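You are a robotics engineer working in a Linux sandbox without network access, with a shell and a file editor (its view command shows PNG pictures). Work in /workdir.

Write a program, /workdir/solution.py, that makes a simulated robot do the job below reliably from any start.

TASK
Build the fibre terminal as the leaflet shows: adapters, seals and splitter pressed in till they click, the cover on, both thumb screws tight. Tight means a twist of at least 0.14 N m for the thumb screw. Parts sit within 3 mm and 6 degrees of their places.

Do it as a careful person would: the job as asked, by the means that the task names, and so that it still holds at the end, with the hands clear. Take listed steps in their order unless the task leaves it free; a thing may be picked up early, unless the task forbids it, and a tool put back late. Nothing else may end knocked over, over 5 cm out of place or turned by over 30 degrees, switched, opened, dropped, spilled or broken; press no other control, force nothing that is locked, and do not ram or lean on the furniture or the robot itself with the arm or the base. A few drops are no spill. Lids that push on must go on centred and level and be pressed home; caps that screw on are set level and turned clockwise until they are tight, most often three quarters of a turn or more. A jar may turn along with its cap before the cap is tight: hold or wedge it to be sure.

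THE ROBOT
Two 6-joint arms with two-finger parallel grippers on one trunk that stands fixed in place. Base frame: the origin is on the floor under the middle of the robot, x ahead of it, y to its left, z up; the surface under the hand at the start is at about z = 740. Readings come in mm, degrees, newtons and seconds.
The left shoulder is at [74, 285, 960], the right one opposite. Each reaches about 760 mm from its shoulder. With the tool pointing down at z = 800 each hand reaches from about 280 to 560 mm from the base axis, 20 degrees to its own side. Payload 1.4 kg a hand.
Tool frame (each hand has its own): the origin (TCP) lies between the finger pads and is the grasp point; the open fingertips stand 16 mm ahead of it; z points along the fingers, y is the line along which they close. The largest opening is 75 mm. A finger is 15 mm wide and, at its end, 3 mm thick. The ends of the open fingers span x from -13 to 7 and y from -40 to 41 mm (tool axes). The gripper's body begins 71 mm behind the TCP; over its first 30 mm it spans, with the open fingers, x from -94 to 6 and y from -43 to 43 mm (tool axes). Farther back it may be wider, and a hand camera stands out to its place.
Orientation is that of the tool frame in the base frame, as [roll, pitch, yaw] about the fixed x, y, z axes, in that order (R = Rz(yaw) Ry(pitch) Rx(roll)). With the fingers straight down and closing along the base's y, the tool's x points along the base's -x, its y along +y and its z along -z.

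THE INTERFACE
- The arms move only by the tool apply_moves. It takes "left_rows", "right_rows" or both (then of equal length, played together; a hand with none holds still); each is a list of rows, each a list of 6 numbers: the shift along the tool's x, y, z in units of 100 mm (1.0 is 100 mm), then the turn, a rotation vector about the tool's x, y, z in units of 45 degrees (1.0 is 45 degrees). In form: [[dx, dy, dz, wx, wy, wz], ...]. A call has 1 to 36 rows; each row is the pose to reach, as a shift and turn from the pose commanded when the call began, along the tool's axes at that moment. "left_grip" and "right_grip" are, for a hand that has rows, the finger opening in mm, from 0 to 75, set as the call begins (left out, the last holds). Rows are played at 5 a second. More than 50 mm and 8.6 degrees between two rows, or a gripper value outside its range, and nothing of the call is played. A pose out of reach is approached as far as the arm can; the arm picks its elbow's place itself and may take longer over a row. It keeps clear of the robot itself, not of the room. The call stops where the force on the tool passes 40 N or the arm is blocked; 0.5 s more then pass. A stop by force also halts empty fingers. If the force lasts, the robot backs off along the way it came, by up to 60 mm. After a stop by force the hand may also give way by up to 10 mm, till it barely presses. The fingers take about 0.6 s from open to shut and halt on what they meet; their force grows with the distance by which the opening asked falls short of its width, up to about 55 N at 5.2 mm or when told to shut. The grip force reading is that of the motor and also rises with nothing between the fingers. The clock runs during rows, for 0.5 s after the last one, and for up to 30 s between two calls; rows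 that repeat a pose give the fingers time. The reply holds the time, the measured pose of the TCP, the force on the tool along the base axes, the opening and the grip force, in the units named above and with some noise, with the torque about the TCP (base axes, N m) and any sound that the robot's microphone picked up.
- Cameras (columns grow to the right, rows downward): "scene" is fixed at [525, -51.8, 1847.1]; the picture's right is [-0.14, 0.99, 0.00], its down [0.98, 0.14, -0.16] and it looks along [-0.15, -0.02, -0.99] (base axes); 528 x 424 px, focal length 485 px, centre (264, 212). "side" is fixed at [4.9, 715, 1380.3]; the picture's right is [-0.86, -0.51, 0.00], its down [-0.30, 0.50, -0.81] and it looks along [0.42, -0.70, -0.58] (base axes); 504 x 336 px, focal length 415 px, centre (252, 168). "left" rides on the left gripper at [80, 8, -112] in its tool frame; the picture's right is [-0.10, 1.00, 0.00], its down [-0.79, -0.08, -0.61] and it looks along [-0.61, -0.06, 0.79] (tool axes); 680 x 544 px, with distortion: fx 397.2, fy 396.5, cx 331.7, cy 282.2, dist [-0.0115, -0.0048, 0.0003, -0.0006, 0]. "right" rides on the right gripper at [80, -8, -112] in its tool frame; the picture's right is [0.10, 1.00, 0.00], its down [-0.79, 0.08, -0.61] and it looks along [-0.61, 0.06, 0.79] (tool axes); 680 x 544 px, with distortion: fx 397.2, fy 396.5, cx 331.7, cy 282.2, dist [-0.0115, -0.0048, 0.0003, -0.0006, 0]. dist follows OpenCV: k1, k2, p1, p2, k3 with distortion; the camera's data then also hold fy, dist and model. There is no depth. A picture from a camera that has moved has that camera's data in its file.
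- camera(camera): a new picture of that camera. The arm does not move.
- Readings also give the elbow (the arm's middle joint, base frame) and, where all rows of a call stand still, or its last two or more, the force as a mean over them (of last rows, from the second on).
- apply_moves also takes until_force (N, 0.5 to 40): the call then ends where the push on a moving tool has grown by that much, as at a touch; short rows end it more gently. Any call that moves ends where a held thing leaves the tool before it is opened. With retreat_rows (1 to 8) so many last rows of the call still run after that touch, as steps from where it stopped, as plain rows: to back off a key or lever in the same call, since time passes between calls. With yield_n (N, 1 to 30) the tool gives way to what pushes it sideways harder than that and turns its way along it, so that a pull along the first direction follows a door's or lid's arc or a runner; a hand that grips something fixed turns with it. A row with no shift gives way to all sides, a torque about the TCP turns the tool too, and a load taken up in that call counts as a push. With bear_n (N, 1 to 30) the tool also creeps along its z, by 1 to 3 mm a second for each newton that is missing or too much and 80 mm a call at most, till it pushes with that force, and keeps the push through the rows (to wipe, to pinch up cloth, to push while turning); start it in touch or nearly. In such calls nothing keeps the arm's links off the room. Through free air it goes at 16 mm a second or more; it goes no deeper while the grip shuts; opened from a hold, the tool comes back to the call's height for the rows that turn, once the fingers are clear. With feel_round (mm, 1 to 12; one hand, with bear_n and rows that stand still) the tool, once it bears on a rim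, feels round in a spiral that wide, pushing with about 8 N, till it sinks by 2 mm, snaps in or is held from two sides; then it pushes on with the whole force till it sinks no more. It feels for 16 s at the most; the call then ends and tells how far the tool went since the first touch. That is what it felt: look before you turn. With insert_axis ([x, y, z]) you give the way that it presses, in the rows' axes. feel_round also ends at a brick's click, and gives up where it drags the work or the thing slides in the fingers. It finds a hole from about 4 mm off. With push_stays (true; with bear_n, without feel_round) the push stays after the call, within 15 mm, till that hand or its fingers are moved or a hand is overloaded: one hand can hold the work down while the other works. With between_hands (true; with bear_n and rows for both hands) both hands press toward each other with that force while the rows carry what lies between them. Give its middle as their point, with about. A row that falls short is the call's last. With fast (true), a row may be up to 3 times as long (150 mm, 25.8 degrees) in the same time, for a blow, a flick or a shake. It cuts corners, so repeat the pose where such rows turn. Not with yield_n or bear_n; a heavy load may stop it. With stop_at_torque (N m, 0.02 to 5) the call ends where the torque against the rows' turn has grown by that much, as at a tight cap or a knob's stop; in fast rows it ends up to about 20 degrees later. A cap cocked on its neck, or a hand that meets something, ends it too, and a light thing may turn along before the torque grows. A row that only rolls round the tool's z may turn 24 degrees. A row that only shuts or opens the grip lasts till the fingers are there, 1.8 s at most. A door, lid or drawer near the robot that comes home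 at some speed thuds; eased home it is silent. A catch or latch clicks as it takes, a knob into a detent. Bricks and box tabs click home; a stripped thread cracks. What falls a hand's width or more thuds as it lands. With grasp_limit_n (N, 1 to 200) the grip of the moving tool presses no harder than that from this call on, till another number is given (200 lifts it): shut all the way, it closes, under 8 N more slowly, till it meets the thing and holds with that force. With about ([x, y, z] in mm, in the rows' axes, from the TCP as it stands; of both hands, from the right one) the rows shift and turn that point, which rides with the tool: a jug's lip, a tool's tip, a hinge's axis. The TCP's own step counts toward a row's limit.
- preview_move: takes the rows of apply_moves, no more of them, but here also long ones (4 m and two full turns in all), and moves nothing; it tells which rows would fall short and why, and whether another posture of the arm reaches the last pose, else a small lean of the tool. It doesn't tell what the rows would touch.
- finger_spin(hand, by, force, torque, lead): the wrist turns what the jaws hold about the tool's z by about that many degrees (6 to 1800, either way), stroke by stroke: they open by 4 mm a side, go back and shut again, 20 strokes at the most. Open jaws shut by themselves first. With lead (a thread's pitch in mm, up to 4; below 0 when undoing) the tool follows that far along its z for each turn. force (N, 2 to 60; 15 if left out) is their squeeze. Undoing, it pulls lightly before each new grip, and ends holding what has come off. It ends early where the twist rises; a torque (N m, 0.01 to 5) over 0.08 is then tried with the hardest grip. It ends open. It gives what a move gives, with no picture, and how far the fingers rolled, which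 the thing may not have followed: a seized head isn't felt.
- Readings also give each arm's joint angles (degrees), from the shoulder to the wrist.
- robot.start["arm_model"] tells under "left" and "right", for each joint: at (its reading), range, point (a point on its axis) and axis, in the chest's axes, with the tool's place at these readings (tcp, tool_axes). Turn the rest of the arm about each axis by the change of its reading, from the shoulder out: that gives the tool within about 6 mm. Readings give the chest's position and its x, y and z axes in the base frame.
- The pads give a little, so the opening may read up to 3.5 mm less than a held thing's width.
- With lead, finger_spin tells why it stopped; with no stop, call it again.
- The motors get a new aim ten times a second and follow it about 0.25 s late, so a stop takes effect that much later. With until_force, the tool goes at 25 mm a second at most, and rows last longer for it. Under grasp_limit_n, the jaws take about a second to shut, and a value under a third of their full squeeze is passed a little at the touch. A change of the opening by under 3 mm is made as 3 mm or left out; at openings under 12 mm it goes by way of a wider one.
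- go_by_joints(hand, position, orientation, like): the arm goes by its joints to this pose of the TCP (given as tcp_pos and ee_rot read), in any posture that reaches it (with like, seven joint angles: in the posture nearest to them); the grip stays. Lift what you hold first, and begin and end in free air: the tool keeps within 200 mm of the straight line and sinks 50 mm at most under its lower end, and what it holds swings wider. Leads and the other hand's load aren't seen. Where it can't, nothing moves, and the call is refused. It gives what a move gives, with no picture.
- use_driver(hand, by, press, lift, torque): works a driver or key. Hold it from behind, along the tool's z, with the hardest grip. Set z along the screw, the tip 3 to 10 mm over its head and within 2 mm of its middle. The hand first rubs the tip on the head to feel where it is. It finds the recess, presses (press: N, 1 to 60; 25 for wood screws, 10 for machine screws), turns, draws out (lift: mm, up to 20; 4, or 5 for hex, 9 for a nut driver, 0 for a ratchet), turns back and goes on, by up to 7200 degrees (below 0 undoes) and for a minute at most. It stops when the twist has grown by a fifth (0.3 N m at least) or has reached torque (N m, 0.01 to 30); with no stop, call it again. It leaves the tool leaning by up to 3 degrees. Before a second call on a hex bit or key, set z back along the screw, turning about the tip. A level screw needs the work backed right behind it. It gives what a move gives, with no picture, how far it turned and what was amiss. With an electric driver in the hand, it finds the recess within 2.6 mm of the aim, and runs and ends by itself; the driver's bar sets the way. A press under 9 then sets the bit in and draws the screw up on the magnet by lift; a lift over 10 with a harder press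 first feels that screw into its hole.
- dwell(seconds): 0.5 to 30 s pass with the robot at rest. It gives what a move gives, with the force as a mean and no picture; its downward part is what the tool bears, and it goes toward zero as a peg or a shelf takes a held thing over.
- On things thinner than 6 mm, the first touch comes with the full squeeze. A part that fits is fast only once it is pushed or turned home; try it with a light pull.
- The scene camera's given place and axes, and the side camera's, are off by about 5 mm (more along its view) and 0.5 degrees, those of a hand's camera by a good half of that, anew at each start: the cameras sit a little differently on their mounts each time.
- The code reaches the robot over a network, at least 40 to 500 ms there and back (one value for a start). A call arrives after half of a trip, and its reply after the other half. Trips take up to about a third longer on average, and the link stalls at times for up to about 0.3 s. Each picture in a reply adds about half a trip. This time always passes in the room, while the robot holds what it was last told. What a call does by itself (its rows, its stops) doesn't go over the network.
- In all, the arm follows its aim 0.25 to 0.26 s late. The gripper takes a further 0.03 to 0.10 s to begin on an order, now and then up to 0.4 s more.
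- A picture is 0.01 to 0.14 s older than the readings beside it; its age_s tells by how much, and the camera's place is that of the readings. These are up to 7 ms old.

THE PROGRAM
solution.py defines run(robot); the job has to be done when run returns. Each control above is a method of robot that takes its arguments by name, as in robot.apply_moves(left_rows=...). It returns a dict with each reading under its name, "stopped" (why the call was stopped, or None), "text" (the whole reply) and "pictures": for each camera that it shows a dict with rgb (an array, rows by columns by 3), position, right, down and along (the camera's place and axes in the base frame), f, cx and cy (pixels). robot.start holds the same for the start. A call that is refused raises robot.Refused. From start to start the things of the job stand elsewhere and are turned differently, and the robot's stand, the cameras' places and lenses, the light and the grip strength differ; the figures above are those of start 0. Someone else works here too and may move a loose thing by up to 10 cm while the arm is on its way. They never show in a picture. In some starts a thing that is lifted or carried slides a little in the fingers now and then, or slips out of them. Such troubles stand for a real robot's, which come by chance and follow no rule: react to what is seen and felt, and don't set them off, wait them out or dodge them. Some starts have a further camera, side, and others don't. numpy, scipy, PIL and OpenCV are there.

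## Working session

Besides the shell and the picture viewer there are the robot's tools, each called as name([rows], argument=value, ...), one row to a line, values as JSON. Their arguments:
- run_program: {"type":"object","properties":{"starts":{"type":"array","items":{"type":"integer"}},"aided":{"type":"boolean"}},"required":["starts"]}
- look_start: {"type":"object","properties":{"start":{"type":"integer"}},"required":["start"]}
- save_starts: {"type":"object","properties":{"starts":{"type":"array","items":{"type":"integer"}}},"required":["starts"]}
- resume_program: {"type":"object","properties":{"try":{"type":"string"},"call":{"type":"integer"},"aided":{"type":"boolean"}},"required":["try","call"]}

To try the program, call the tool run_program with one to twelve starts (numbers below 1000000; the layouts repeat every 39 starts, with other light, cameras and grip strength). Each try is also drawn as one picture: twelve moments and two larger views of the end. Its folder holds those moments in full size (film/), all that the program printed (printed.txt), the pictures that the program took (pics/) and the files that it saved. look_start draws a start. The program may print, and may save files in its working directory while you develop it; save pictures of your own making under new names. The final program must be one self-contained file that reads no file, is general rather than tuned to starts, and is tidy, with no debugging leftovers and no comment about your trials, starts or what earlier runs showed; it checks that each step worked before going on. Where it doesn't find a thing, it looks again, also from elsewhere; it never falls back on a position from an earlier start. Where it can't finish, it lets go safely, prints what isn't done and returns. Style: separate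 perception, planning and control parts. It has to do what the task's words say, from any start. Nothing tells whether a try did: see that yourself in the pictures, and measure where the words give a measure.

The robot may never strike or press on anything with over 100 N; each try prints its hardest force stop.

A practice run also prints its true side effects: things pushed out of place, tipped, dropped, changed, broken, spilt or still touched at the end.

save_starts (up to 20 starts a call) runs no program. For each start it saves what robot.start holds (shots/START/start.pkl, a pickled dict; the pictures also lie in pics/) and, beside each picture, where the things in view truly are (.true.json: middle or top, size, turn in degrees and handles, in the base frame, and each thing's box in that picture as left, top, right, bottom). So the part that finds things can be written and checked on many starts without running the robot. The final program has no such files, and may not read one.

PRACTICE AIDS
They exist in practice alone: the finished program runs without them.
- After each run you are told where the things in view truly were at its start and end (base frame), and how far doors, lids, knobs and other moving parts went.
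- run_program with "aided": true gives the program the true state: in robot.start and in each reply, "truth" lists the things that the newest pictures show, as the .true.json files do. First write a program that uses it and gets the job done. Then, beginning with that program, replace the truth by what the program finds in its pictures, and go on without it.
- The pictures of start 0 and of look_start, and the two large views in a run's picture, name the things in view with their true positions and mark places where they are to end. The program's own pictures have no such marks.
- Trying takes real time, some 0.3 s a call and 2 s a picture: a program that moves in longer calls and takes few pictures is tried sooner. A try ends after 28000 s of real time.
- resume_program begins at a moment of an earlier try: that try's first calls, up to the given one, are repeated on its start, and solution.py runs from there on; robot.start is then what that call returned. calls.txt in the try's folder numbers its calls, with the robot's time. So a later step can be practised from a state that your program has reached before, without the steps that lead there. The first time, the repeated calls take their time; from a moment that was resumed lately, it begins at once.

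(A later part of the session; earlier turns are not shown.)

```bash
cd /workdir && cat src/m_planner.py src/l_terrain.py
```

```text
# =============================================================================
# Planning: which hand takes what, how, and by which way
# =============================================================================

HOVER, HOP_COST, FAILURE_COST, YAWS = 48.0, 3.0, 0.8, 24
LEAST_ELBOW = 30.0  # the elbow is not to be straighter than this


def strain(calibration, hand, poses, rise=HOVER):
    """Cost of reaching each tool pose from above; infinite where a joint or the trunk is in the way."""
    joints = calibration.postures(hand, np.stack([poses, raised(poses, rise)]))
    room, elbow = joint_room(joints).min(0), joints[..., 2].min(0)
    ahead = spread_out(poses, HAND_ENDS)[..., 0].min(1) - TRUNK_FRONT
    cost = ((np.maximum(16 - room, 0) / 9) ** 2 + (np.maximum(60 - elbow, 0) / 22) ** 2
            + (np.maximum(20 - ahead, 0) / 14) ** 2)
    return np.where((room > 4) & (elbow > LEAST_ELBOW) & (ahead > 0), cost, np.inf)


def entry_pose(seat, place, held, offset=(0, 0, 0), lead=1.0):
    """Tool pose that puts the held part's toe this far from where it enters, with this share of its lead."""
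    toe = shift(-seat.toe)
    return place @ shift(z=seat.mouth) @ shift(*offset) @ toe @ turn(1, -seat.lead * lead) @ inverse(held @ toe)


@dataclass
class Hop:
    """One carry: `take` is the tool's pose over the thing's spot, and `spot` is where the thing is to go."""
    cost: float
    hand: str
    thing: Thing
    grasp: Grasp
    take: np.ndarray
    spot: np.ndarray
    goal: int = None


class Planner:
    """Plans the carrying of one thing among the others. It is not to be set down on the barred part of the table."""

    def __init__(self, world, thing, barred=False, ignoring=(), besides=()):
        self.calibration, self.failures, self.thing = world.calibration, world.failures, thing
        self.terrain = Terrain(world, (thing, *ignoring), besides)
        self.terrain.taken |= barred

    def effort(self, hand, poses, opening, care=1.0):
        """Cost of each tool pose: that of reaching it, and more where the hand has little room."""
        cost = strain(self.calibration, hand, poses)
        poses = raised(poses, 4 * (1 - care))
        for points, least, wanted in ((finger_points(opening), (2, 0.3), (8, 0.3)), (BODY, (8, 4), (16, 10))):
            for (margin, height), fine in ((least, np.inf), (wanted, 1.2)):
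                able = np.flatnonzero(cost < np.inf)
                cost[able[self.terrain.clearance(poses[able], points, margin) < height]] += fine
        return cost

    def staging_spots(self):
        """Places for the thing, each in all turns, and for each rest the vacant ones among them.

        They are the places nearest to both shoulders, those nearest to either, and the roomiest.
        """
        kind, terrain = self.thing.kind, self.terrain

        def vacant(points, rest):
            spots = (np.array([shift(*point, TABLE) for point in points]).reshape(-1, 1, 4, 4) @ turns(YAWS))
            spots = spots.reshape(-1, 4, 4)
            return spots, terrain.vacant(spots, kind, rest, 10 if kind.pattern else 20) & rest.stable

        points = GRID[::5, ::5][(terrain.ground & ~terrain.taken)[::5, ::5]]
        points = points[vacant(points, self.thing.rest)[1].reshape(-1, YAWS).any(1)]
        reaches = np.array([np.linalg.norm(points - shoulder(hand)[:2], axis=1) for hand in SIDES])
        room = cv2.distanceTransform(np.uint8(~terrain.taken), cv2.DIST_L2, 5)[cells(points)] * CELL
        chosen = []
        for merit, spacing in ((reaches.max(0), 22), (np.abs(reaches.min(0) - 400), 45),
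                               (np.maximum(reaches.min(0), 470) - np.minimum(room, 120), 45)):
            for _ in range(22):
                if np.any(merit < np.inf):
                    chosen.append(points[merit.argmin()])
                    merit = np.where(np.linalg.norm(points - chosen[-1], axis=1) < spacing, np.inf, merit)
        return vacant(chosen, self.thing.rest)[0], {rest: vacant(chosen, rest)[1] for rest in kind.rests}

    def _efforts_at(self, hand, spots, vacant, tool, opening):
        cost = np.full(len(spots), np.inf)
        cost[vacant] = self.effort(hand, spots[vacant] @ tool, opening)
        return cost

    def _goal_efforts(self, hand, grasp, goals, seats, later):
        if seats is not None and not grasp.exact:
            return np.full(len(goals), np.inf)
        tools = goals @ grasp.give
        cost = strain(self.calibration, hand, tools) if later else self.effort(hand, tools, grasp.opening)
        if seats is None:
            return cost
        entries = np.array([entry_pose(seat, goal, grasp.held) for seat, goal in zip(seats, goals)])
        return np.maximum(cost, strain(self.calibration, hand, entries, 30))

    @cached_property
    def takes(self):
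        """For each hand and grasp, the cost of taking the thing in each of its alike turns."""
        spots = self.thing.spot @ turns(self.thing.rest.twins)
        return {(hand, grasp): self.effort(hand, spots @ grasp.take, grasp.opening) + grasp.cost
                + FAILURE_COST * self.failures[hand, grasp]
                for hand in SIDES for grasp in GRASPS[self.thing.kind] if grasp.start == self.thing.rest}

    @property
    def can_take(self):
        return any(np.any(costs < np.inf) for costs in self.takes.values())

    def next_hop(self, goals, seats=None, later=False):
        """The first hop of the cheapest way onto any of the goal spots, or None.

        Seats say how each goal is entered. Goals that are for later are not gone to at once.
        """
        onward = {}
        for hand, grasp in itertools.product(SIDES, GRASPS[self.thing.kind]):
            cost = self._goal_efforts(hand, grasp, goals, seats, later)
            onward[hand, grasp] = cost.min(), goals[cost.argmin()], int(cost.argmin())
        if later:
            onward = self._staged(onward)
        elif self._first_hop(onward).cost > HOP_COST:
            staged = self._staged(onward)
            onward = {choice: min(onward[choice], staged[choice], key=lambda way: way[0]) for choice in onward}
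        hop = self._first_hop(onward)
        return hop if hop.cost < np.inf else None

    def _first_hop(self, onward):
        hand, grasp = min(self.takes, key=lambda choice: self.takes[choice].min() + onward[choice][0])
        (cost, spot, goal), takes = onward[hand, grasp], self.takes[hand, grasp]
        twin = turns(len(takes))[takes.argmin()]
        return Hop(cost + takes.min(), hand, self.thing, grasp, twin @ grasp.take, spot, goal)

    def _staged(self, direct):
        """For each hand and grasp, the cheapest way on that sets the thing down at least once more."""
        spots, vacant = self.staging_spots()
        staged, takes, gives = dict.fromkeys(direct, (np.inf, None, None)), {}, {}
        for hand, grasp in direct:
            takes[hand, grasp] = self._efforts_at(hand, spots, vacant[grasp.start], grasp.take, grasp.opening)
            gives[hand, grasp] = (takes[hand, grasp] if grasp.give is grasp.take else
                                  self._efforts_at(hand, spots, vacant[grasp.end], grasp.give, grasp.opening))
        carrying = HOP_COST + np.linalg.norm(spots[:, :2, 3] - self.thing.middle[:2], axis=1) / 1000
        for _ in range(3 if len(spots) else 0):
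            from_spot = {rest: np.full(len(spots), np.inf) for rest in self.thing.kind.rests}
            for (hand, grasp), cost in takes.items():
                cost = 1.5 * cost + grasp.cost + min(direct[hand, grasp][0], staged[hand, grasp][0])
                alike = cost.reshape(-1, grasp.start.twins, YAWS // grasp.start.twins).min(1)
                from_spot[grasp.start] = np.minimum(from_spot[grasp.start], np.tile(alike, grasp.start.twins).ravel())
            for (hand, grasp), cost in gives.items():
                cost = cost + carrying + from_spot[grasp.end]
                staged[hand, grasp] = cost.min(), spots[cost.argmin()], None
        return staged

    def hop_into(self, landmark, seats, later=False):
        """The first hop toward any of these seats; its goal is then an index into them."""
        twins = turns(self.thing.kind.rests[0].twins)
        hop = self.next_hop(np.concatenate([landmark @ seat.place @ twins for seat in seats]),
                            [seat for seat in seats for _ in twins], later)
        return hop if hop is None or hop.goal is None else replace(hop, goal=hop.goal // len(twins))

    def place_to_leave(self, hand, grasp):
        """The best vacant spot for the thing as it is held now, how it will lie there and the tool's pose; or None."""
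        spots, vacant = self.staging_spots()
        rest, give = (grasp.end, grasp.give) if grasp.end.stable else (grasp.start, grasp.take)
        cost = self._efforts_at(hand, spots, vacant[rest], give, grasp.opening)
        cost += np.linalg.norm(spots[:, :2, 3] - self.thing.middle[:2], axis=1) / 200
        return (spots[cost.argmin()], rest, give) if np.any(cost < np.inf) else None


def plan_hop(world, things, seats, landmark, barred=False, later=False):
    """The best next hop that brings one of these things toward one of the seats; else one that makes room for it."""
    hops = [Planner(world, thing, barred).hop_into(landmark, seats, later) for thing in things]
    if any(hops):
        return min(filter(None, hops), key=lambda hop: hop.cost)
    for thing in things:
        near = [other for other in world.loose if other is not thing and other.kind in GRASPS
                and np.linalg.norm(other.middle - thing.middle) < 260]
        for other in sorted(near, key=lambda other: np.linalg.norm(other.middle - thing.middle)):
            freed = Planner(world, thing, barred, [other]).hop_into(landmark, seats, later)
            if freed:
                hand = carry(thing.spot @ freed.take, np.r_[BODY, finger_points(75)])
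                hop = Planner(world, other, barred | grown(footprint(hand), 10)).hop_into(
                    landmark, seats_of(other.kind), later=True)
                if hop:
                    return hop
    return None


def screwing_pose(place, yaw=0.0):
    """The tool upright on the head of a screw that stands at this place."""
    return pointing_down(carry(place, (0, 0, 22 + FINGERTIP)), yaw)


def screwing_plan(world, seat):
    """The hand that can turn a screw by the longest strokes, and the yaws at which these begin and end."""
    plans, place = [], world.case.spot @ seat.place
    for hand in SIDES:
        yaws = heading(place[:3, 3] - shoulder(hand)) + np.arange(120, -121, -5)
        able = strain(world.calibration, hand, np.array([screwing_pose(place, yaw) for yaw in yaws]), 30) < 2.5
        runs = [list(run) for good, run in itertools.groupby(range(len(yaws)), able.__getitem__) if good]
        plans += [(len(run), hand, (yaws[run[0]], yaws[run[-1]])) for run in runs if len(run) > 10]
    if not plans:
        raise Trouble("no hand can turn the screw")
    return max(plans)[1:]


def pushing_plan(world, seat):
    """The hand that can best press on a part's top with its shut fingertips, and its pose in the case's frame."""
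    top = carry(seat.place, (0, 0, seat.kind.points[:, 2].max()))
    poses = np.array([pointing_down(top, yaw, tilt) @ shift(z=-FINGERTIP) for tilt in (0, 15, 30) for yaw in range(0, 360, 30)])
    costs = {hand: strain(world.calibration, hand, world.case.spot @ poses) + np.arange(len(poses)) // 12 for hand in SIDES}
    hand = min(costs, key=lambda hand: costs[hand].min())
    if costs[hand].min() == np.inf:
        raise Trouble(f"no hand can press on the {seat.kind.name}")
    return hand, poses[costs[hand].argmin()]


def work_cost(world, spots):
    """How awkward the work would be with the case on each of these spots."""
    total = np.zeros(len(spots))
    for seat in itertools.chain(*STEPS):
        lying = world.of_kind(seat.kind)
        near_hand = "left" if lying and np.mean([thing.middle[1] for thing in lying]) > 0 else "right"
        twins = turns(min(seat.kind.rests[0].twins, 8))
        tools = [(seat.place @ twin @ grasp.give, grasp.cost) for twin in twins for grasp in GRASPS[seat.kind]
                 if grasp.exact]
        total += np.min([strain(world.calibration, hand, spots @ tool) + cost + HOP_COST * (hand != near_hand)
                         for hand in SIDES for tool, cost in tools], 0)
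        if seat.kind is SCREW:
            heads = spots @ screwing_pose(seat.place)
            total += np.min([np.sort([strain(world.calibration, hand, heads @ twin, 25) for twin in turns(12)], 0)[5]
                             for hand in SIDES], 0)
    return total


def case_place(world):
    """A spot that makes the work easier than where the case stands, or None; and the things in its way."""
    case, movable = world.case, [thing for thing in world.loose if thing.kind in GRASPS]
    spots = np.concatenate([shift(*point, TABLE) @ turns(YAWS) for point in lattice((320, -320), (540, 160), 20)])
    planner = Planner(world, case, ignoring=movable)
    spots = spots[planner.terrain.vacant(spots, CASE, CASE.rests[0], 14)]
    in_way = np.zeros((len(spots), len(movable)), bool)
    for k, thing in enumerate(movable):
        offsets = box_points(thing.points)[None, :, :2] - spots[:, None, :2, 3]
        in_way[:, k] = np.all(np.abs(offsets @ spots[:, :2, :2]) < [95 + 24, 70 + 24], -1).any(1)
    carrying = np.min([takes.min() + strain(world.calibration, hand, spots @ grasp.give)
                       for (hand, grasp), takes in planner.takes.items()], 0)
    cost = 4 * HOP_COST + np.minimum(carrying, 3 * HOP_COST) + work_cost(world, spots)
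    cost += in_way @ [HOP_COST * (2 if thing.kind.pattern else 0.8) for thing in movable]
    present = work_cost(world, case.spot[None])[0]
    trace("case places", n=len(spots), present=present, best=cost.min(initial=999))  # DEV
    for k in np.argsort(cost)[:10]:
        if cost[k] < present and planner.next_hop(spots[k, None]):
            moved = [replace(case, spot=spots[k])]
            return spots[k], [thing for thing, under in zip(movable, in_way[k]) if under or not
                              Planner(world, thing, ignoring=[case], besides=moved).can_take]
    return None, []


def route(world, hand, start, goal, points, without=()):
    """Joint waypoints from one posture to another that keep these points of the hand clear of everything."""
    terrain, up = Terrain(world, without), -np.eye(6)[1]

    def drawn_in(joints):
        hub = backward(hand, pointing_down(shoulder(hand) + [370, 0, -70]))
        return np.r_[np.clip(joints[0], -35, 35), hub[1:5], np.clip(joints[5], -90, 90)]

    def room(waypoints):
        legs = [np.linspace(a, b, 3 + int(np.abs(b - a).max() / 4)) for a, b in zip([start, *waypoints], waypoints)]
        poses = np.array([world.calibration.tool(hand, joints) for joints in np.concatenate(legs)])
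        left = np.minimum(terrain.clearance(poses, points, 12),
                          spread_out(poses, HAND_ENDS)[..., 0].min(1) - TRUNK_FRONT + 15)
        return left.min() - min(15, left[0] - 1, left[-1] - 1)

    ways = [[goal]] + [[start + lift * up, goal + lift * up, goal] for lift in (4, 9, 16)]
    ways += [[start + lift * up, drawn_in(start), drawn_in(goal), goal + lift * up, goal] for lift in (0, 8)]
    return next((way for way in ways if room(way) >= 0), None) or max(ways, key=room)


class Viewpoints:
    """Poses from which a hand can look at the table, of which each is used once."""

    POINTS = np.c_[lattice((230, -490), (730, 510), 20), np.zeros(26 * 51) + TABLE + 8]

    def __init__(self, view):
        self.hand, self.lens = view.hand, view
        base, side = shoulder(self.hand), SIDES[self.hand]
        self.poses = np.array([pointing_down((x, y * side, z), heading((x - base[0], y * side - base[1])) + yaw, tilt)
                               for x, y, z in lattice((270, -430, 835), (570, 110, 955), 60)
                               for yaw in (-75, -35, 0, 35, 75) for tilt in (-20, 0, 20, 40)])
        self.poses = self.poses[joint_room(backward(self.hand, self.poses)) > 8]
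        self.unused = np.ones(len(self.poses), bool)

    def usable(self, world):
        able = self.unused & (strain(world.calibration, self.hand, self.poses, 0) < 1)
        points = np.concatenate([BODY, finger_points(75)[:8]])
        return np.flatnonzero(able)[Terrain(world).clearance(self.poses[able], points, 36) > 30]

    def showing(self, which, points):
        """For each of these poses, which of the points it shows from above and near enough."""
        cameras = self.poses[which] @ self.lens.mount
        rays = (points - cameras[:, None, :3, 3]).astype(np.float32)
        local, distance = rays @ cameras[:, :3, :3].astype(np.float32), np.linalg.norm(rays, axis=2)
        return ((distance < 420) & (np.minimum(local[..., 2], -rays[..., 2]) > 0.62 * distance)
                & self.lens.shows(self.lens.project(local), self.roomy, 35))

    @cached_property
    def roomy(self):
        return cv2.dilate(self.lens.hidden, np.ones((61, 61), np.uint8))

    def of_case(self, world, count):
        """Poses that show the case well, in postures that differ as much as may be, in a handy order."""
        which = self.usable(world)
        share = self.showing(which, box_points(world.case.points)[::3]).mean(1)
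        which = which[np.argsort(-share)][:max(np.sum(share > 0.7 * share.max()), count)]
        joints, chosen = backward(self.hand, self.poses[which]), [0]
        apart = np.linalg.norm(joints[:, None] - joints, axis=2)
        while len(chosen) < count:
            chosen.append(apart[chosen].min(0).argmax())
        for k in range(1, count):
            chosen[k:] = sorted(chosen[k:], key=lambda other: apart[chosen[k - 1], other])
        self.unused[which[chosen]] = False
        return self.poses[which[chosen]]

    def best(self, world, interest):
        """The pose that shows most of what is of interest among POINTS: its worth, its index and what it shows."""
        which = self.usable(world)
        shown = self.showing(which, self.POINTS)
        best = (shown @ interest).argmax()
        return shown[best] @ interest, which[best], shown[best]
# =============================================================================
# Planning: room for the hands
# =============================================================================

LEAFLET_NEAREST, LEAFLET_SLOPE, LEAFLET_HEIGHT = 560.0, 3.5, 280.0
TRUNK_FRONT = 200.0
# Points of the hand in the tool frame: its body, camera and wrist, and those that must stay ahead of the trunk.
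BODY = np.concatenate([lattice((-94, -50, -125), (7, 50, -71), 17)[3::4], corners((-94, -50, -125), (7, 50, -71)),
                       carry(shift(80, 0, -112) @ turn(1, -38), corners((-17, -25, -30), (17, 25, 5))),
                       lattice((20, 0, -125), (60, 0, -125), 20), [-44, 0, -200] + 70 * turns(12)[:, :3, 0]])
HAND_ENDS = np.array([(0, 0, 0), (80, 0, -112), (-94, 43, -85), (-94, -43, -85), (-44, 0, -166), (-44, 0, -240)], float)


def finger_points(opening):
    sections, points = np.array(FINGER[::-1], float), []
    for z in (16, 11, 6, 0, -6, -13, -22, -34, -46, -58):
        back, front, thickness = (np.interp(z, sections[:, 0], column) for column in sections.T[1:])
        for x in np.linspace(back, front, 3 if z > 10 else 5):
            points += [(x, side * (opening / 2 + thickness), z) for side in (-1, 1)]
            points += [(x, side * opening / 2, z) for side in (-1, 1) if z > 10]
    return np.array(points)


def box_points(points):
    """Points that fill the box round these, closely enough to feel any obstacle."""
    return lattice(points.min(0), points.max(0), 18)


def spread_out(poses, points):
    """The points under each pose of a stack."""
    poses = poses.astype(np.float32)
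    return np.asarray(points, np.float32) @ poses[:, :3, :3].transpose(0, 2, 1) + poses[:, None, :3, 3]


class Terrain:
    """Heights of all that stands on the table, and the part of the table where things may be set down."""

    def __init__(self, world, without=(), besides=()):
        self.height, self.widened = np.full(CHART_SIZE, TABLE, np.float32), {}
        table = world.table | grown(world.trodden | footprint(world.case.points), 6)
        leaflet = footprint(GRID[table]) & ~table & (GRID[..., 0] > LEAFLET_NEAREST)
        leaflet = grown(largest(grown(leaflet, -20)), 24)
        depth = np.cumsum(np.maximum.accumulate(leaflet, 0), 0) * CELL
        self.height += np.minimum(LEAFLET_SLOPE * depth, LEAFLET_HEIGHT)
        self.taken = (depth > 0) | world.unclear
        for thing in (*world.things, *besides):
            if thing not in without:
                self.taken |= footprint(thing.points)
                for hull in thing.kind.shape.hulls:
                    hull = carry(thing.pose, hull)
                    np.maximum(self.height, footprint(hull) * np.float32(hull[:, 2].max()), out=self.height)
        among_things = footprint(GRID[world.trodden | footprint(world.case.points)])
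        self.ground = among_things | (grown(among_things, 30) & grown(grown(table, 10), -16))

    def clearance(self, poses, points, margin):
        """For each pose, how high its lowest point is over all that lies within the margin sideways."""
        if margin not in self.widened:
            self.widened[margin] = cv2.dilate(self.height, disc(margin))
        points = spread_out(poses, points)
        return (points[..., 2] - self.widened[margin][cells(points)]).min(1)

    def vacant(self, spots, kind, rest, margin, charted=True):
        """On which spots the thing would lie on charted table, with this margin to all else."""
        free = (self.ground | (not charted)) & ~grown(self.taken, margin)
        outline = box_points(carry(kind.lying(rest), kind.points) * [1, 1, 0])
        vacant = free[cells(spots[:, :3, 3])]
        vacant[vacant] = free[cells(spread_out(spots[vacant], outline))].all(1)
        return vacant


def has_room(world, kind, rest, spot):
    """Whether a thing of this kind can be set down on the spot."""
    itself = [thing for thing in world.things if thing.kind is kind and kind.pattern]
    return Terrain(world, itself).vacant(spot[None], kind, rest, 3, charted=False)[0]
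```

```bash
cd /workdir && cat src/j_world.py src/k_grasps.py
```

```text
# =============================================================================
# Perception: what is known of the table and the things on it
# =============================================================================

WEAK_FIT, GOOD_FIT, SURE_FIT = 0.42, 0.55, 0.72


class World:
    """The loose things, the seats that are filled, and where there is table. The case is the calibration's landmark."""

    def __init__(self, calibration):
        self.calibration = calibration
        self.loose, self.filled, self.proud, self.last_lost = [], [], [], None
        self.turned, self.failures = Counter(), Counter()
        self.table, self.specks, self.trodden, self.unclear = np.zeros((4, *CHART_SIZE), bool)
        self._case, self.case_lost = Thing(CASE, CASE.rests[0], np.eye(4)), True

    @property
    def case(self):
        self._case.spot = self.calibration.landmark
        return self._case

    def seated(self, seat):
        return Thing(seat.kind, seat.kind.rests[0], self.calibration.landmark @ seat.place)

    @property
    def things(self):
        return [self.case, *map(self.seated, self.filled), *self.loose]

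    def of_kind(self, kind):
        return [thing for thing in self.loose if thing.kind is kind]

    def missing(self, kind):
        return kind.count - sum(thing.kind is kind for thing in self.things)

    def overlook(self, views):
        """Find the case in any of a fixed camera's pictures."""
        found = [pair[0] for pair in (spot_large(view, Chart(view), CASE, slant=1.0) for view in views) if pair]
        best = max(found, key=lambda thing: thing.quality, default=None)
        self.case_lost = best is None or best.quality < GOOD_FIT
        self.calibration.place_landmark(shift(450, 0, TABLE) if self.case_lost else best.spot, (10, 10, 1.5))

    def chart_table(self, views):
        """Chart the table afresh from a fixed camera's pictures, set right by where the case shows in them."""
        guess = inverse(views[0].pose) @ self.case.pose
        fit = max((search(view, CASE.shape, [guess], spread((15, 15, 2, 0.5, 0.5, 2)), 16) for view in views),
                  key=lambda fit: fit.quality)
        for view in views if fit.quality > GOOD_FIT else ():
            view.pose = shift(*(self.case.spot - view.pose @ fit.pose)[:2, 3]) @ view.pose
        self.table = largest(grown(grown(np.any([Chart(view).paints["table"] for view in views], 0), -4), 4))
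        self.specks = grown(grown(self.table, 30), -30) & ~self.table

    def see_case(self, view, unchecked=()):
        """Follow the case, or the cover on it, in a hand's picture, and calibrate by it. Tells whether it was seen."""
        shape, place = built_shape(tuple(self.filled), unchecked)
        expected, cov = self.calibration.expect(view.hand, view.joints)
        guess, into = inverse(view.mount) @ expected @ place, twist_map(inverse(place))
        doubt = np.sqrt(np.trace(cov[:3, :3]))
        if not self.case_lost and len(visible_edges(view, shape, guess).points) < 70:
            return False
        yaws = (-8, -4, 0, 4, 8) if doubt > 8 else (-2.5, 0, 2.5) if doubt > 2.5 else (0,)
        wide = 4 * into @ cov @ into.T + spread((1, 1, 1, 0.3, 0.3, 0.3))
        fit = search(view, shape, [guess @ turn(2, yaw) for yaw in yaws], wide, min(8 + 5 * doubt, 70), flat=True)
        if fit.quality < SURE_FIT:
            other = self._find_case(view, shape, place, guess, doubt)
            fit = other if other and other.count >= 150 and other.quality > fit.quality + 0.05 else fit
        fit = refine(view, shape, fit.pose, fit.pose, spread((6, 6, 6, 2, 2, 2)), (2.5, 1.5, 1.5))
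        trace("case", view.tag, quality=fit.quality, n=fit.count, doubt=doubt, off=to_twist(inverse(guess) @ fit.pose))  # DEV
        if fit.quality < GOOD_FIT or fit.count < 60:
            grazing = view.pose[2, 3] < TABLE + 110
            return grazing and fit.quality > WEAK_FIT and np.all(np.less(gap(guess, fit.pose), (6, 2)))
        sight = (view.hand, view.joints, view.mount @ fit.pose @ inverse(place),
                 twist_map(place) @ fit.cov @ twist_map(place).T)
        if not self.calibration.observe(*sight, gate=7):
            if fit.count < 150:
                return False
            trace("case re-placed")  # DEV
            self.calibration.place_landmark(view.pose @ fit.pose @ inverse(place), (30, 30, 10))
            if not self.calibration.observe(*sight, gate=12):
                return False
        view.pose = self.calibration.tool(view.hand, view.joints) @ view.mount
        self.case_lost = False
        return True

    def _find_case(self, view, shape, place, guess, doubt):
        """The best fit anywhere in the picture. A cover, which looks alike both ways, is taken not to have turned round."""
        kind = COVER if any(seat.kind is COVER for seat in self.filled) else CASE
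        found = spot_large(view, Chart(view), kind, slant=np.clip(doubt / 4, 0.6, 4), level=place[2, 3])
        twins = [pose for pose in found[1].pose @ turns(2) if kind is CASE or pose[:3, 0] @ guess[:3, 0] > 0] if found else []
        return search(view, shape, twins, spread((3, 3, 2, 1, 1, 2)), 8, flat=True) if twins else None

    def take_in(self, view):
        """Bring the loose things up to date with a hand's picture."""
        chart = Chart(view)
        self.table |= largest(grown(grown(chart.paints["table"], -4), 4))
        self.unclear &= ~grown(chart.shown, -20)
        taken = np.zeros(CHART_SIZE, bool)
        for seat in self.filled:
            if seat.kind is not COVER:
                taken |= grown(chart.outline(self.seated(seat)), 5)
        for kind in LOOSE_KINDS:
            self.loose = [thing for thing in self.loose if thing.kind is not kind or not self._gone(chart, thing)]
            if sum(seat.kind is kind for seat in self.filled) < kind.count:
                (self._take_large if kind.pattern else self._take_small)(view, chart, kind, taken)
            for thing in self.of_kind(kind):
                self.trodden |= footprint(thing.points)
                if kind is not COVER:
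                    taken |= grown(chart.outline(thing), 3)
        self.trodden |= footprint(self.case.points)

    @staticmethod
    def _gone(chart, thing):
        outline = chart.outline(thing)
        return chart.paints["table"][outline].mean() > 0.5 and chart.paints[thing.kind.paint][outline].mean() < 0.03

    def _adopt(self, old, new):
        trace("saw", new.kind.name, new.rest.roll, at=new.middle, yaw=heading(new.spot[:3, 0]), q=new.quality, d=new.doubt, old=old and new.middle - old.middle)  # DEV
        if old is None:
            self.loose.append(new)
        else:
            old.become(new)

    def _take_large(self, view, chart, kind, taken):
        old = next(iter(self.of_kind(kind)), None)
        if old is not None:
            if chart.shown[chart.outline(old)].mean() < 0.5:
                return
            new, _ = locate(view, [old], 4 + old.doubt)
            if new.quality > GOOD_FIT:
                if new.doubt < old.doubt or np.linalg.norm(new.middle - old.middle) > 5:
                    self._adopt(old, new)
                return
        found = spot_large(view, chart, kind, taken)
        if found and found[0].quality > GOOD_FIT and chart.shown[chart.outline(found[0])].mean() > 0.6:
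            self._adopt(old, found[0])

    def _take_small(self, view, chart, kind, taken):
        for middle in chart.blobs(kind, taken):
            seen = [(np.linalg.norm(middle - GRID[chart.outline(thing)].mean(0)), k, thing)
                    for k, thing in enumerate(self.of_kind(kind))]
            apart, _, old = min(seen, default=(np.inf, 0, None))
            doubt = chart.distance[cells(middle)] / 80
            if doubt > 6.5 or (apart < 8 and doubt > 0.85 * old.doubt):
                continue
            spot = self._spot_behind(chart, middle)
            new, _ = locate(view, any_way(kind, spot), 9)
            outline = chart.outline(new)
            around = grown(outline, 16) & ~outline & chart.shown
            painted = min(chart.paints[kind.paint][outline].mean() / kind.fill, 1)
            on_leaflet = middle[0] > 580 and chart.paints["table"][around].mean() < 0.3 and spot[2, 3] == TABLE
            if new.quality > GOOD_FIT and new.quality * painted > 0.5 and not on_leaflet:
                self._adopt(old if apart < 18 else None, new)

    def _spot_behind(self, chart, point):
        """Where a small thing lies that shows at this point of the chart: on the highest face along the line of sight."""
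        faces, spot = {CASE: CASE_FLOOR, DECK: 3.5, COVER: 12.1, HOLDER: 3.0}, np.r_[point, TABLE]
        for thing in self.things:
            if thing.kind in faces:
                level = thing.spot[2, 3] + faces[thing.kind]
                place = point + (chart.eye[:2] - point) * (level - TABLE) / (chart.eye[2] - chart.HEIGHT)
                if level > spot[2] and footprint(thing.points)[cells(place)]:
                    spot = np.r_[place, level]
        return shift(*spot)

    def examine(self, view, thing, reach):
        """Measure one loose thing from close by. Tells whether it is still there."""
        new, _ = locate(view, [thing] if reach < 4 or thing.kind.pattern else any_way(thing.kind, thing.spot), reach)
        trace("examined", new.kind.name, new.rest.roll, at=new.middle, yaw=heading(new.spot[:3, 0]), q=new.quality, moved=new.middle - thing.middle)  # DEV
        if new.quality > GOOD_FIT:
            thing.become(new)
        return new.quality > GOOD_FIT

    def in_seat(self, view, seat, doubt):
        """The part as it shows in its seat, and by how much its highest corner is over the seated height; or None."""
        due, camera = self.seated(seat), inverse(view.pose)
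        guesses = [camera @ raised(due.pose, height) for height in np.arange(0, seat.mouth + 3, 3)]
        fit = search(view, seat.kind.shape, guesses, spread((doubt, doubt, 3, 2, 2, 1 + doubt / 2)), 3 + 4 * doubt)
        moved = carry(view.pose @ fit.pose, seat.kind.points) - due.points
        trace("in seat", seat.kind.name, q=fit.quality, n=fit.count, off=to_twist(inverse(due.pose) @ view.pose @ fit.pose), top=moved[:, 2].max())  # DEV
        return (due.at(view.pose @ fit.pose), moved[:, 2].max()) if fit.quality > 0.45 else None
# =============================================================================
# Planning: the ways to take hold of each kind of thing
# =============================================================================

FINGERTIP, TIP_HALF_WIDTH, FINGER_ROOM = 16.0, 5.6, 12.0


@dataclass(frozen=True)
class Pinch:
    """A hold on a thing at rest: the fingers close along y turned by `yaw`, their axis runs through `point`,
    and their lowest corner is `tips` high. An exact hold is fit for seating the thing."""
    roll: int
    yaw: float
    width: float
    point: tuple
    tips: float = 1.5
    exact: bool = False

    def tool(self, yaw, tilt, steepest=None):
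        lean = np.radians(abs(tilt) if steepest is None else steepest)
        depth = (self.point[2] - self.tips - TIP_HALF_WIDTH * np.sin(lean)) / np.cos(lean)
        return pointing_down(self.point, self.yaw + yaw, tilt) @ shift(z=depth - FINGERTIP)


@dataclass(frozen=True, eq=False)
class Grasp:
    """The tool's pose over the spots where a thing is taken and given up, and the thing's pose in the tool frame."""
    start: Rest
    end: Rest
    take: np.ndarray
    give: np.ndarray
    held: np.ndarray
    width: float
    cost: float
    exact: bool = False
    askew: bool = False

    @property
    def opening(self):
        return min(self.width + FINGER_ROOM * (2 if self.askew else 1), 75.0)


PINCHES = {
    CASE: [Pinch(0, 90, 3, (-93.5, 0, 28), 14), Pinch(0, 90, 3, (93.5, 0, 28), 14), Pinch(0, 0, 3, (0, 68.5, 28), 14)],
    COVER: [Pinch(0, 0, 14, (0, 0, 28), 18, True), Pinch(0, 90, 44, (0, 0, 28), 18)],
    DECK: [Pinch(0, 0, 52, (0, 0, 8), 2, True)],
    ADAPTER: [Pinch(0, 0, 27.4, (0, 0, 7), 1.5, True), Pinch(0, 90, 21.6, (0, 0, 6))],
    SPOOL: [Pinch(0, 0, 43, (0, 0, 14), 3, True), Pinch(0, 0, 43, (0, 0, 16), 9)],
    CAPSULE: [Pinch(0, 0, 20, (0, 0, 14), 9.5, True), Pinch(90, 90, 20, (0, 0, 10), 3), Pinch(180, 90, 20, (0, 0, 9))],
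    SPLITTER: [Pinch(0, 0, 22, (0, 0, 12.5), 8, True), Pinch(0, 90, 70, (0, 0, 11), 6),
               Pinch(90, 90, 70, (0, 0, 11), 3), Pinch(180, 90, 70, (0, 0, 7.75))],
    SEAL: [Pinch(0, 0, 13.3, (0, 0, 10), 4, True), Pinch(90, 90, 21.8, (0, 0, 6.65)), Pinch(90, 0, 16.5, (0, 0, 6.65))],
    SCREW: [Pinch(90, 90, 21.5, (0, 0, 10.7), 4), Pinch(90, 90, 21.5, (0, -5.5, 10.7), 6),
            Pinch(90, 0, 30, (0, 9.2, 10.7), 4), Pinch(180, 90, 21.5, (0, 0, 6.5)), Pinch(64, 90, 21.5, (0, 0, 11.7), 4)],
}
TILTS = (0, 12, -12, 24, -24, 35, -35, 45, 52)
# Tilts at which a thing that was rolled is set down, or seated. One that is set down drops the last degrees by itself.
FLIPS, FULL_FLIPS, DROP = (-32, -27, -37, 40, 45, 35), (-45, -50, -55, 53, 58), 18
SIDE_ON_COST = 9.0  # a camera that sees a screw from the side can't tell well whether it is over its hole


def carrying_grasps(kind, rest, pinch, yaw):
    for tilt in TILTS:
        tool, exact = pinch.tool(yaw, tilt), pinch.exact and abs(tilt) < 30
        cost = (tilt / (18 if exact else 30)) ** 2 + (0 if pinch is PINCHES[kind][0] else 1 if pinch.width < 60 else 2)
        held = inverse(tool) @ kind.lying(rest)
        yield Grasp(rest, rest, tool, tool, held, pinch.width, cost, exact)
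        if tilt == 45 and pinch.width < 45 and rest.twins <= 2 and kind is not CASE:
            for skew in (-25, 25):
                yield Grasp(rest, rest, pinch.tool(yaw + skew, tilt), tool, held, pinch.width, cost + 5, askew=True)


def flipping_grasps(kind, rest, pinch, yaw):
    """Grasps that roll the thing about the fingers' closing axis by up to a quarter turn toward upright."""
    end = next(other for other in kind.rests if other.roll == max(rest.roll - 90, 0))
    for second in FLIPS if end.stable else FULL_FLIPS:
        first = second - np.sign(second) * (rest.roll - end.roll - DROP * end.stable)
        take, give = pinch.tool(yaw, first), pinch.tool(yaw, second, abs(first))
        pose = give @ inverse(take) @ kind.lying(rest)
        if abs(angle_between(pose[:3, 2], Z) - end.roll) < 30:
            give = turn(2, 180 if pose[1, 2] > 0.5 else 0) @ raised(give, -carry(pose, kind.points)[:, 2].min())
            held = inverse(take) @ kind.lying(rest) if end.stable else inverse(give)
            cost = 0.02 * abs(abs(first) - 40) + SIDE_ON_COST * (second > 0 and not end.stable)
            yield Grasp(rest, end, take, give, held, pinch.width, cost, exact=not end.stable)


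def grasps_of(kind):
    for pinch in PINCHES[kind]:
        rest = next(rest for rest in kind.rests if rest.roll == pinch.roll)
        for yaw in (0, 180) if rest.twins == 1 or rest.roll else (0,):
            yield from carrying_grasps(kind, rest, pinch, yaw)
            if rest.roll and pinch.yaw == 90 and not any(pinch.point[:2]):
                yield from flipping_grasps(kind, rest, pinch, yaw)


GRASPS = {kind: list(grasps_of(kind)) for kind in PINCHES}
```

```bash
cd /workdir && cat src/n_hand.py
```

```text
# =============================================================================
# Control: a hand at work
# =============================================================================

FULL_SQUEEZE = 200.0
SQUEEZES = {CAPSULE: 20.0, SPOOL: 20.0, DECK: 28.0}


class Hand:
    """An arm with its camera, and the thing that it carries."""

    def __init__(self, robot, name, world):
        self.robot, self.name, self.world = robot, name, world
        self.arm, self.load, self.parked = Arm(robot, name, world.calibration), None, False
        self.home = backward(name, pointing_down((300, -450 * SIDES[name], 950)))
        self.mount = find_mount(name, robot.start["pictures"][name], self.arm.width)
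        self.viewpoints = Viewpoints(self._view(robot.start))

    def _view(self, reply):
        return HandView(reply["pictures"][self.name], self.world.calibration, self.name, self.arm.joints,
                        self.mount, self.arm.width)

    def look(self, case_doubt=0.0, unchecked=()):
        """Take a picture, and follow the load and the case in it. Returns it, and whether the case showed."""
        view, load, case_seen = self._view(self.robot.camera(camera=self.name)), self.load, False
        keep_view(self, view)  # DEV
        if load:
            load.track(view)
            view.look_past(load)
        if not (load and load.kind is CASE):
            self.world.calibration.loosen(case_doubt * np.array([1, 1, 0.6]))
            case_seen = self.world.see_case(view, unchecked)
        if load:
            view.hide_on_tool(load.points)
        return view, case_seen

    def travel(self, joints, opening=None):
        """Go to a posture by a way that is clear of everything."""
        points, without = [BODY, finger_points(max(self.arm.width, opening or 0))], []
        if self.load:
            points.append(box_points(self.load.points))
            without = [self.world.case] * (self.load.kind is CASE)
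        self.parked = False
        self.arm.follow(route(self.world, self.name, self.arm.joints, joints, np.concatenate(points), without), opening)

    def fly(self, pose, opening=None):
        self.travel(self.arm.joints_for(pose), opening)

    def rise(self, height=HOVER):
        """Go straight up, as far as the arm reaches."""
        poses = np.array([raised(self.arm.pose, step) for step in np.linspace(0, height, 7)])
        within = joint_room(self.world.calibration.postures(self.name, poses)) > 2
        self.arm.line(poses[max(np.cumprod(within).sum() - 1, 0)], 12, free=False)

    def park(self):
        if not self.parked:
            self.travel(self.home, 75)
            self.arm.jump(self.home)
            self.parked = True

    def _measure(self, thing, reach):
        """Look at a thing from close by. Returns the picture."""
        view, case_seen = self.look()
        if thing.kind is CASE and not case_seen:
            self.world.case_lost = True
            raise Trouble("the case is not where it was")
        if thing.kind is not CASE and not self.world.examine(view, thing, reach):
            self.world.loose.remove(thing)
        return view

    def pick(self, hop):
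        """Take a thing and lift it. Tells whether it lay as planned; if not, it is left alone."""
        arm, world, thing, grasp = self.arm, self.world, hop.thing, hop.grasp

        def tool():
            return (world.case if thing.kind is CASE else thing).spot @ hop.take

        def as_planned():
            return thing in world.things and thing.rest == grasp.start and np.all(np.less(gap(planned, tool()), (12, 12)))

        planned = tool()
        self.fly(raised(planned, HOVER), grasp.opening)
        world.take_in(self._measure(thing, 5 + thing.doubt))
        if not as_planned() or Planner(world, thing).effort(self.name, tool()[None], grasp.opening, 0.5)[0] == np.inf:
            return False
        arm.settle(raised(tool(), 20), 15)
        self._measure(thing, 2)
        if not as_planned():
            self.rise(HOVER - 20)
            return False
        arm.settle(tool())
        arm.grip(0, grasp_limit_n=SQUEEZES.get(thing.kind, FULL_SQUEEZE))
        trace("gripped", thing.kind.name, width=arm.width, due=grasp.width, off=pose_error(arm.pose, tool()))  # DEV
        thing.doubt = 6.0
        if not max(grasp.width - 3.5, 1.2) < arm.width < grasp.width + 2:
            raise Trouble(f"the fingers did not close on the {thing.kind.name} as they should")
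        self.load = Load(thing.kind, grasp, from_twist(to_twist(inverse(arm.pose) @ tool()) * [1, 0, 1, 0, 1, 0]) @ grasp.held)
        if thing.kind is not CASE:
            world.loose.remove(thing)
        self.rise()
        self.look()
        return True

    def release(self):
        opening, self.load = self.load.grasp.opening, None
        self.arm.grip(opening)
        self.rise()

    def put(self, spot, rest, give):
        """Set the load down on a spot, over which the tool is to have the pose `give`."""
        arm, world, load = self.arm, self.world, self.load

        def tool():
            if load.crooked:
                return raised(spot @ give, max(-carry(give, load.points)[:, 2].min(), 0))
            return spot @ give @ load.grasp.held @ inverse(load.pose)

        self.fly(raised(tool(), HOVER))
        view, _ = self.look()
        if load.kind is not CASE:
            world.take_in(view)
        if not has_room(world, load.kind, rest, spot):
            raise Trouble(f"the place for the {load.kind.name} is taken")
        arm.line(raised(tool(), 10), 15, free=False)
        arm.line(raised(tool(), -1.5), 5, free=False)
        trace("down", load.kind.name, off=pose_error(arm.pose, tool()))  # DEV
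        if pose_error(arm.pose, tool())[2] > 6 or gap(arm.pose, tool())[1] > 3:
            world.unclear |= footprint(carry(arm.pose, load.points))
            raise Trouble(f"something lies where the {load.kind.name} is to go")
        if load.kind is CASE:
            world.calibration.place_landmark(spot, (5, 5, 3))
        else:
            world.loose.append(Thing(load.kind, rest, spot, 6.0))
        self.release()
        world.take_in(self._measure(world.case if load.kind is CASE else world.loose[-1], 8))

    def sight_case(self, poses, opening=None):
        """Find the case anew from the first of these poses that shows it."""
        before = self.world.case.spot
        for pose in poses:
            self.fly(pose, opening)
            if self.look(3)[1]:
                if np.any(np.greater(gap(before, self.world.case.spot), (15, 8))):
                    raise Trouble("the case has been moved")
                return
        self.world.case_lost = True
        raise Trouble("the case is not where it was")

    def lookouts(self, pose):
        """Poses beside this one that the hand can take with what it holds."""
        poses = np.array([pose @ shift(x, y) for x in (0, -60, 60, 120) for y in (130, -130)])
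        points = np.concatenate([BODY, finger_points(75), *([box_points(self.load.points)] if self.load else [])])
        return poses[(strain(self.world.calibration, self.name, poses, 0) < np.inf)
                     & (Terrain(self.world).clearance(poses, points, 12) > 10)]

    def bear_on(self, pose, point, forces, enough):
        """Push a point of the tool down ever harder, till it is enough; then ease off."""
        for force in forces:
            try:
                self.arm.press([pose], point, force)
            except Trouble:
                break
            trace("press", force=force, off=pose_error(self.arm.pose, pose)[:3], read=self.arm.reply[self.name + "_force"], heard=self.arm.reply.get("heard"))  # DEV
            if enough(force):
                break
        self.arm.press([pose], point, 0)

    def confirm(self, seat, clicked, pushed=False):
        """Check by eye that a part which was let go sits in its seat. One that doesn't counts as loose again."""
        world = self.world
        for pose in (None, *self.lookouts(self.arm.pose)[:2]):
            if pose is not None:
                self.fly(pose)
            view, case_seen = self.look(3, unchecked=(seat,))
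            found = world.in_seat(view, seat, 0.5 if case_seen and seat.clicks else 3)
            if found or clicked:
                break
        else:
            world.last_lost = world.seated(seat).middle[:2]
            raise Trouble(f"the {seat.kind.name} does not show in its seat")
        if seat.clicks and not clicked and not pushed:
            world.proud.append(seat)
        elif not clicked and found[1] > (1.8 if seat.clicks else 0.55 * seat.mouth):
            world.loose.append(found[0])
            raise Trouble(f"the {seat.kind.name} does not go home")
        world.filled.append(seat)
        world.calibration.loosen((1, 1, 0.5))

    def push_home(self, seat, pose):
        """Press on a part that stands in its seat with the shut fingertips, whose pose is given in the case's frame."""
        arm, world, clicks = self.arm, self.world, self.arm.clicks
        self.sight_case([raised(world.case.spot @ pose, HOVER)], opening=0)
        arm.settle(raised(world.case.spot @ pose, seat.mouth + 4))
        arm.line(world.case.spot @ pose, 4, free=False)
        self.bear_on(world.case.spot @ pose, (0, 0, FINGERTIP), np.arange(4, max(seat.push, 20) + 1, 4),
                     lambda _: arm.clicks > clicks)
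        self.rise()
        arm.grip(50)
        world.filled.remove(seat)
        world.proud.remove(seat)
        self.confirm(seat, arm.clicks > clicks, pushed=True)


# Where a mouth is tried, in units of its play.
TAPS = np.array([(0, 0), (0, 1.1), (0, -1.1), (1, 0.55), (-1, -0.55), (1, -0.55), (-1, 0.55), (0, 2.2), (0, -2.2),
                 (2, 0), (-2, 0), (1.2, 1.7), (-1.2, -1.7), (1.2, -1.7), (-1.2, 1.7)])
FLEX = 0.2  # mm by which a tool that bears on something reads lower for each newton


class Insertion:
    """Puts a hand's load into its seat, at a pose in the case's frame: taps till the part sinks in, then presses."""

    def __init__(self, hand, seat, place):
        self.hand, self.arm, self.world, self.load = hand, hand.arm, hand.world, hand.load
        self.seat, self.place, self.clicks = seat, place, hand.arm.clicks
        self.sink = 5.0 if seat.toe else min(seat.mouth, 8.0)

    def _tool(self, offset, lead=1.0):
        if self.load.crooked:
            raise Trouble(f"the {self.seat.kind.name} has turned between the fingers")
        return entry_pose(self.seat, self.world.case.spot @ self.place, self.load.pose, offset, lead)

    @property
    def _mouth(self):
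        return self.world.case.spot @ self.place @ shift(-self.seat.toe, 0, self.seat.mouth)

    @property
    def _toe(self):
        return carry(self.load.pose, (-self.seat.toe, 0, 0))

    @property
    def _offset(self):
        return carry(inverse(self._mouth) @ self.arm.pose, self._toe)

    @property
    def _clicked(self):
        return self.arm.clicks > self.clicks

    def _approach(self, x, y):
        """Find the case from well above the mouth, and come down over this point of it."""
        self.hand.sight_case([self._tool((x, y, height)) for height in (40, 65)])
        self.hand.fly(self._tool((x, y, 40)))
        self.arm.line(self._tool((x, y, 14)), 12)

    def _dip(self, x, y):
        self.arm.aim(self._toe, self._mouth @ shift(x, y), 0.35 * np.add(self.seat.play, (bool(self.seat.toe), 0)))
        self.arm.dip(self._toe, self._offset[2] + self.sink)

    def _tap(self, x, y, case_doubt):
        """Dip the toe at this point of the mouth. Tells whether it seems to have gone in."""
        self.arm.line(self._tool((x, y, 6)), 8)
        if not self.hand.look(case_doubt)[1]:
            self.hand.rise(30)
            self._approach(x, y)
            self.arm.line(self._tool((x, y, 6)), 8)
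        self._dip(x, y)
        trace("tap", nudge=(x, y), after=self._offset)  # DEV
        if -0.47 * self.sink < self._offset[2] < -0.25 * self.sink:
            self.arm.dip(self._toe, 2.5)
            trace("deeper", after=self._offset)  # DEV
            return self._offset[2] < -0.47 * self.sink - 0.6
        return self._offset[2] < -0.47 * self.sink and abs(self._offset[1] - y) < 2.5

    def _centre(self):
        """Bring a part that went in aside onto the middle of its seat."""
        self.arm.line(self._tool((self._offset[0], 0, 3 - self.seat.mouth)), 4, free=False)
        self.hand.look(1.0)
        self.arm.aim(self._toe, self.world.case.spot @ self.place @ shift(0, -0.15 * self.seat.aside), (0.6, 0.3))
        self.arm.dip(self._toe, self._offset[2] + self.seat.mouth)
        trace("centred", after=self._offset)  # DEV

    def _straighten(self):
        """Slide the toe up to its side of the mouth, and set the part level."""
        x, y, _ = self._offset
        for poses in ([self._tool((x - along, y, -self.sink)) for along in (1.7, 3.3, 5)],
                      [self._tool((x - 5, y, -self.sink), lead) for lead in (0.8, 0.6, 0.4, 0.2, 0)]):
            self.arm.follow([self.arm.joints_for(pose) for pose in poses], free=False)

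    def _entered(self, force=1.0):
        left = self._offset[2] + FLEX * force + self.seat.mouth
        return self._clicked or left < min(0.45 * self.seat.mouth, np.inf if self.seat.clicks else 3.5)

    def _press(self, x, y):
        """Go down over this point for as long as the part follows, and push. Tells whether the part is in."""
        seat, height = self.seat, self._offset[2]
        while True:
            aim = max(height - 7, -seat.mouth)
            self.arm.line(self._tool((x, y, aim), 0), 4, free=False)
            before, height = height, self._offset[2]
            if aim == -seat.mouth or height > (before + aim) / 2:
                break
        self.hand.bear_on(self._tool((x, y, aim), 0), self.load.pose[:3, 3], np.arange(4, seat.push + 1, 4),
                          lambda force: self._clicked or (force >= 16 and not self._entered(force)))
        trace("pressed", offset=self._offset + seat.mouth * Z, clicked=self._clicked, entered=self._entered())  # DEV
        return self._entered()

    def _go_home(self, x, y):
        """Bring in a part that has sunk at this point of the mouth. Tells whether it went."""
        if self.seat.toe:
            self._straighten()
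        if self.seat.aside:
            self._centre()
        return self._press(*self._offset[:2])

    def _level(self):
        """Tells whether the part is level and in: not with one end on the mouth's rim, nor turned in the fingers."""
        self.hand.look(1.0)
        heights = carry(self.arm.pose @ self.load.pose, self.seat.kind.points * [1, 1, 0])[:, 2]
        trace("level", spread=np.ptp(heights))  # DEV
        return np.ptp(heights) < 0.7 * self.seat.mouth and self._entered()

    def run(self):
        hand, seat, case_doubt = self.hand, self.seat, 0.5
        taps = (2.2 * bool(seat.toe), seat.aside) + (TAPS[:, ::-1] if seat.aside else TAPS) * seat.play
        self._approach(*taps[0])
        for x, y in taps:
            sunk = self._tap(x, y, case_doubt)
            if sunk and self._go_home(x, y) and (seat.clicks or self._level()):
                hand.release()
                return hand.confirm(seat, self._clicked)
            case_doubt = 2.0 if sunk else 0.5
            hand.rise(10 - min(self._offset[2], 0))
        raise Trouble(f"the {seat.kind.name} does not enter its seat")


class Threading(Insertion):
    """A screw goes straight down through the cover. Where it then misses the post's hole, it slides the cover along."""

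    def __init__(self, hand, seat, place):
        super().__init__(hand, seat, place)
        self.sink = 6.0

    def _dip(self, x, y):
        self.arm.settle(self._tool((x, y, 2)), tolerance=0.6)
        self.arm.line(self._tool((x, y, -self.sink)), 3, free=False)

    def _go_home(self, x, y):
        for point in (x, y) + np.r_[TAPS[:1], 1.6 * turns(6)[:, :2, 0], 3.2 * turns(9)[:, :2, 0]]:
            self.arm.line(self._tool((*point, -3.8)), 2, free=False)
            if self._press(*point):
                return True
            self.arm.line(self._tool((*point, -3.8)), free=False)
        return False


SCREW_PITCH, SCREW_TRAVEL, SCREW_OPENING, SCREW_PUSH = 0.8, 5.0, 35.0, 10.0
FREE_LAG, TWIST_PER_LAG = 0.9, np.radians(JOINT_STIFFNESS[5])  # degrees at most; N m a degree
SNUG, TIGHT, AIMED_AT = 0.12, 0.20, 0.28  # N m


class Screwing:
    """Turns a thumb screw down stroke by stroke. The twist is felt by how far the wrist lags behind its command."""

    def __init__(self, hand, seat, yaws):
        self.hand, self.arm, self.world, self.seat, self.yaws = hand, hand.arm, hand.world, seat, yaws
        self.lags = []

    @property
    def turned(self):
        return self.world.turned[self.seat]

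    def _tool(self, yaw):
        sunk = min(SCREW_PITCH * self.turned / 360, SCREW_TRAVEL)
        return screwing_pose(raised(self.world.case.spot @ self.seat.place, -sunk), yaw)

    def _turn(self, yaws):
        """Turn through these yaws, bearing down so that the case stays put. Returns the twist at their end."""
        arm, before = self.arm, self.arm.command[5]
        arm.press([self._tool(yaw) for yaw in yaws], (0, 0, 0), SCREW_PUSH)
        self.lags.append((arm.command - arm.read)[5] * np.sign(arm.command[5] - before))
        return (self.lags[-1] - min(np.median(self.lags), FREE_LAG)) * TWIST_PER_LAG

    def _stroke(self, firm):
        """Take hold, turn clockwise and let go. A light hold slips before it can harm the thread."""
        arm, (high, low) = self.arm, self.yaws
        yaws = np.arange(high - 3.5, max(low, high - 70), -3.5) if firm else np.arange(high - 7.5, low, -7.5)
        arm.settle(self._tool(high))
        arm.grip(0, grasp_limit_n=FULL_SQUEEZE if firm else 30)
        if not 17 < arm.width < 25:
            raise Trouble("the fingers did not close on the screw's head")
        twists = []
        for part in np.array_split(yaws, len(yaws) if firm else len(yaws) // 6):
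            twists.append(self._turn(part))
            if twists[-1] > (AIMED_AT if firm else SNUG):
                break
        trace("stroke", firm=firm, turned=self.turned, twists=np.array(twists), lag=np.median(self.lags), width=arm.width)  # DEV
        self.world.turned[self.seat] += high - part[-1]
        arm.press([self._tool(part[-1] + 2)], (0, 0, 0), 0)
        arm.grip(SCREW_OPENING)
        return max(twists), part[-1]

    def _find_cover(self):
        """Look at the cover from the screw's head, or from higher up where too little of it shows from there."""
        for height in (0, 30, 60):
            if height:
                self.arm.line(raised(self._tool(self.yaws[0]), height), 12)
            if self.hand.look(1.5)[1]:
                return
        self.world.case_lost = True
        raise Trouble("the cover is not where it was")

    def run(self):
        hand, high, firm = self.hand, self.yaws[0], False
        hand.sight_case([raised(self._tool(yaw), 40) for yaw in np.linspace(*self.yaws, 3)], opening=SCREW_OPENING)
        hand.fly(raised(self._tool(high), 25))
        while self.turned < 12 * 360:
            twist, yaw = self._stroke(firm)
            if firm and twist > TIGHT:
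                return hand.rise(30)
            firm = twist > SNUG
            self.arm.follow([self.arm.joints_for(self._tool(back)) for back in np.arange(high, yaw, -7.5)[::-1]])
            self._find_cover()
        raise Trouble("the screw does not get tight")
```

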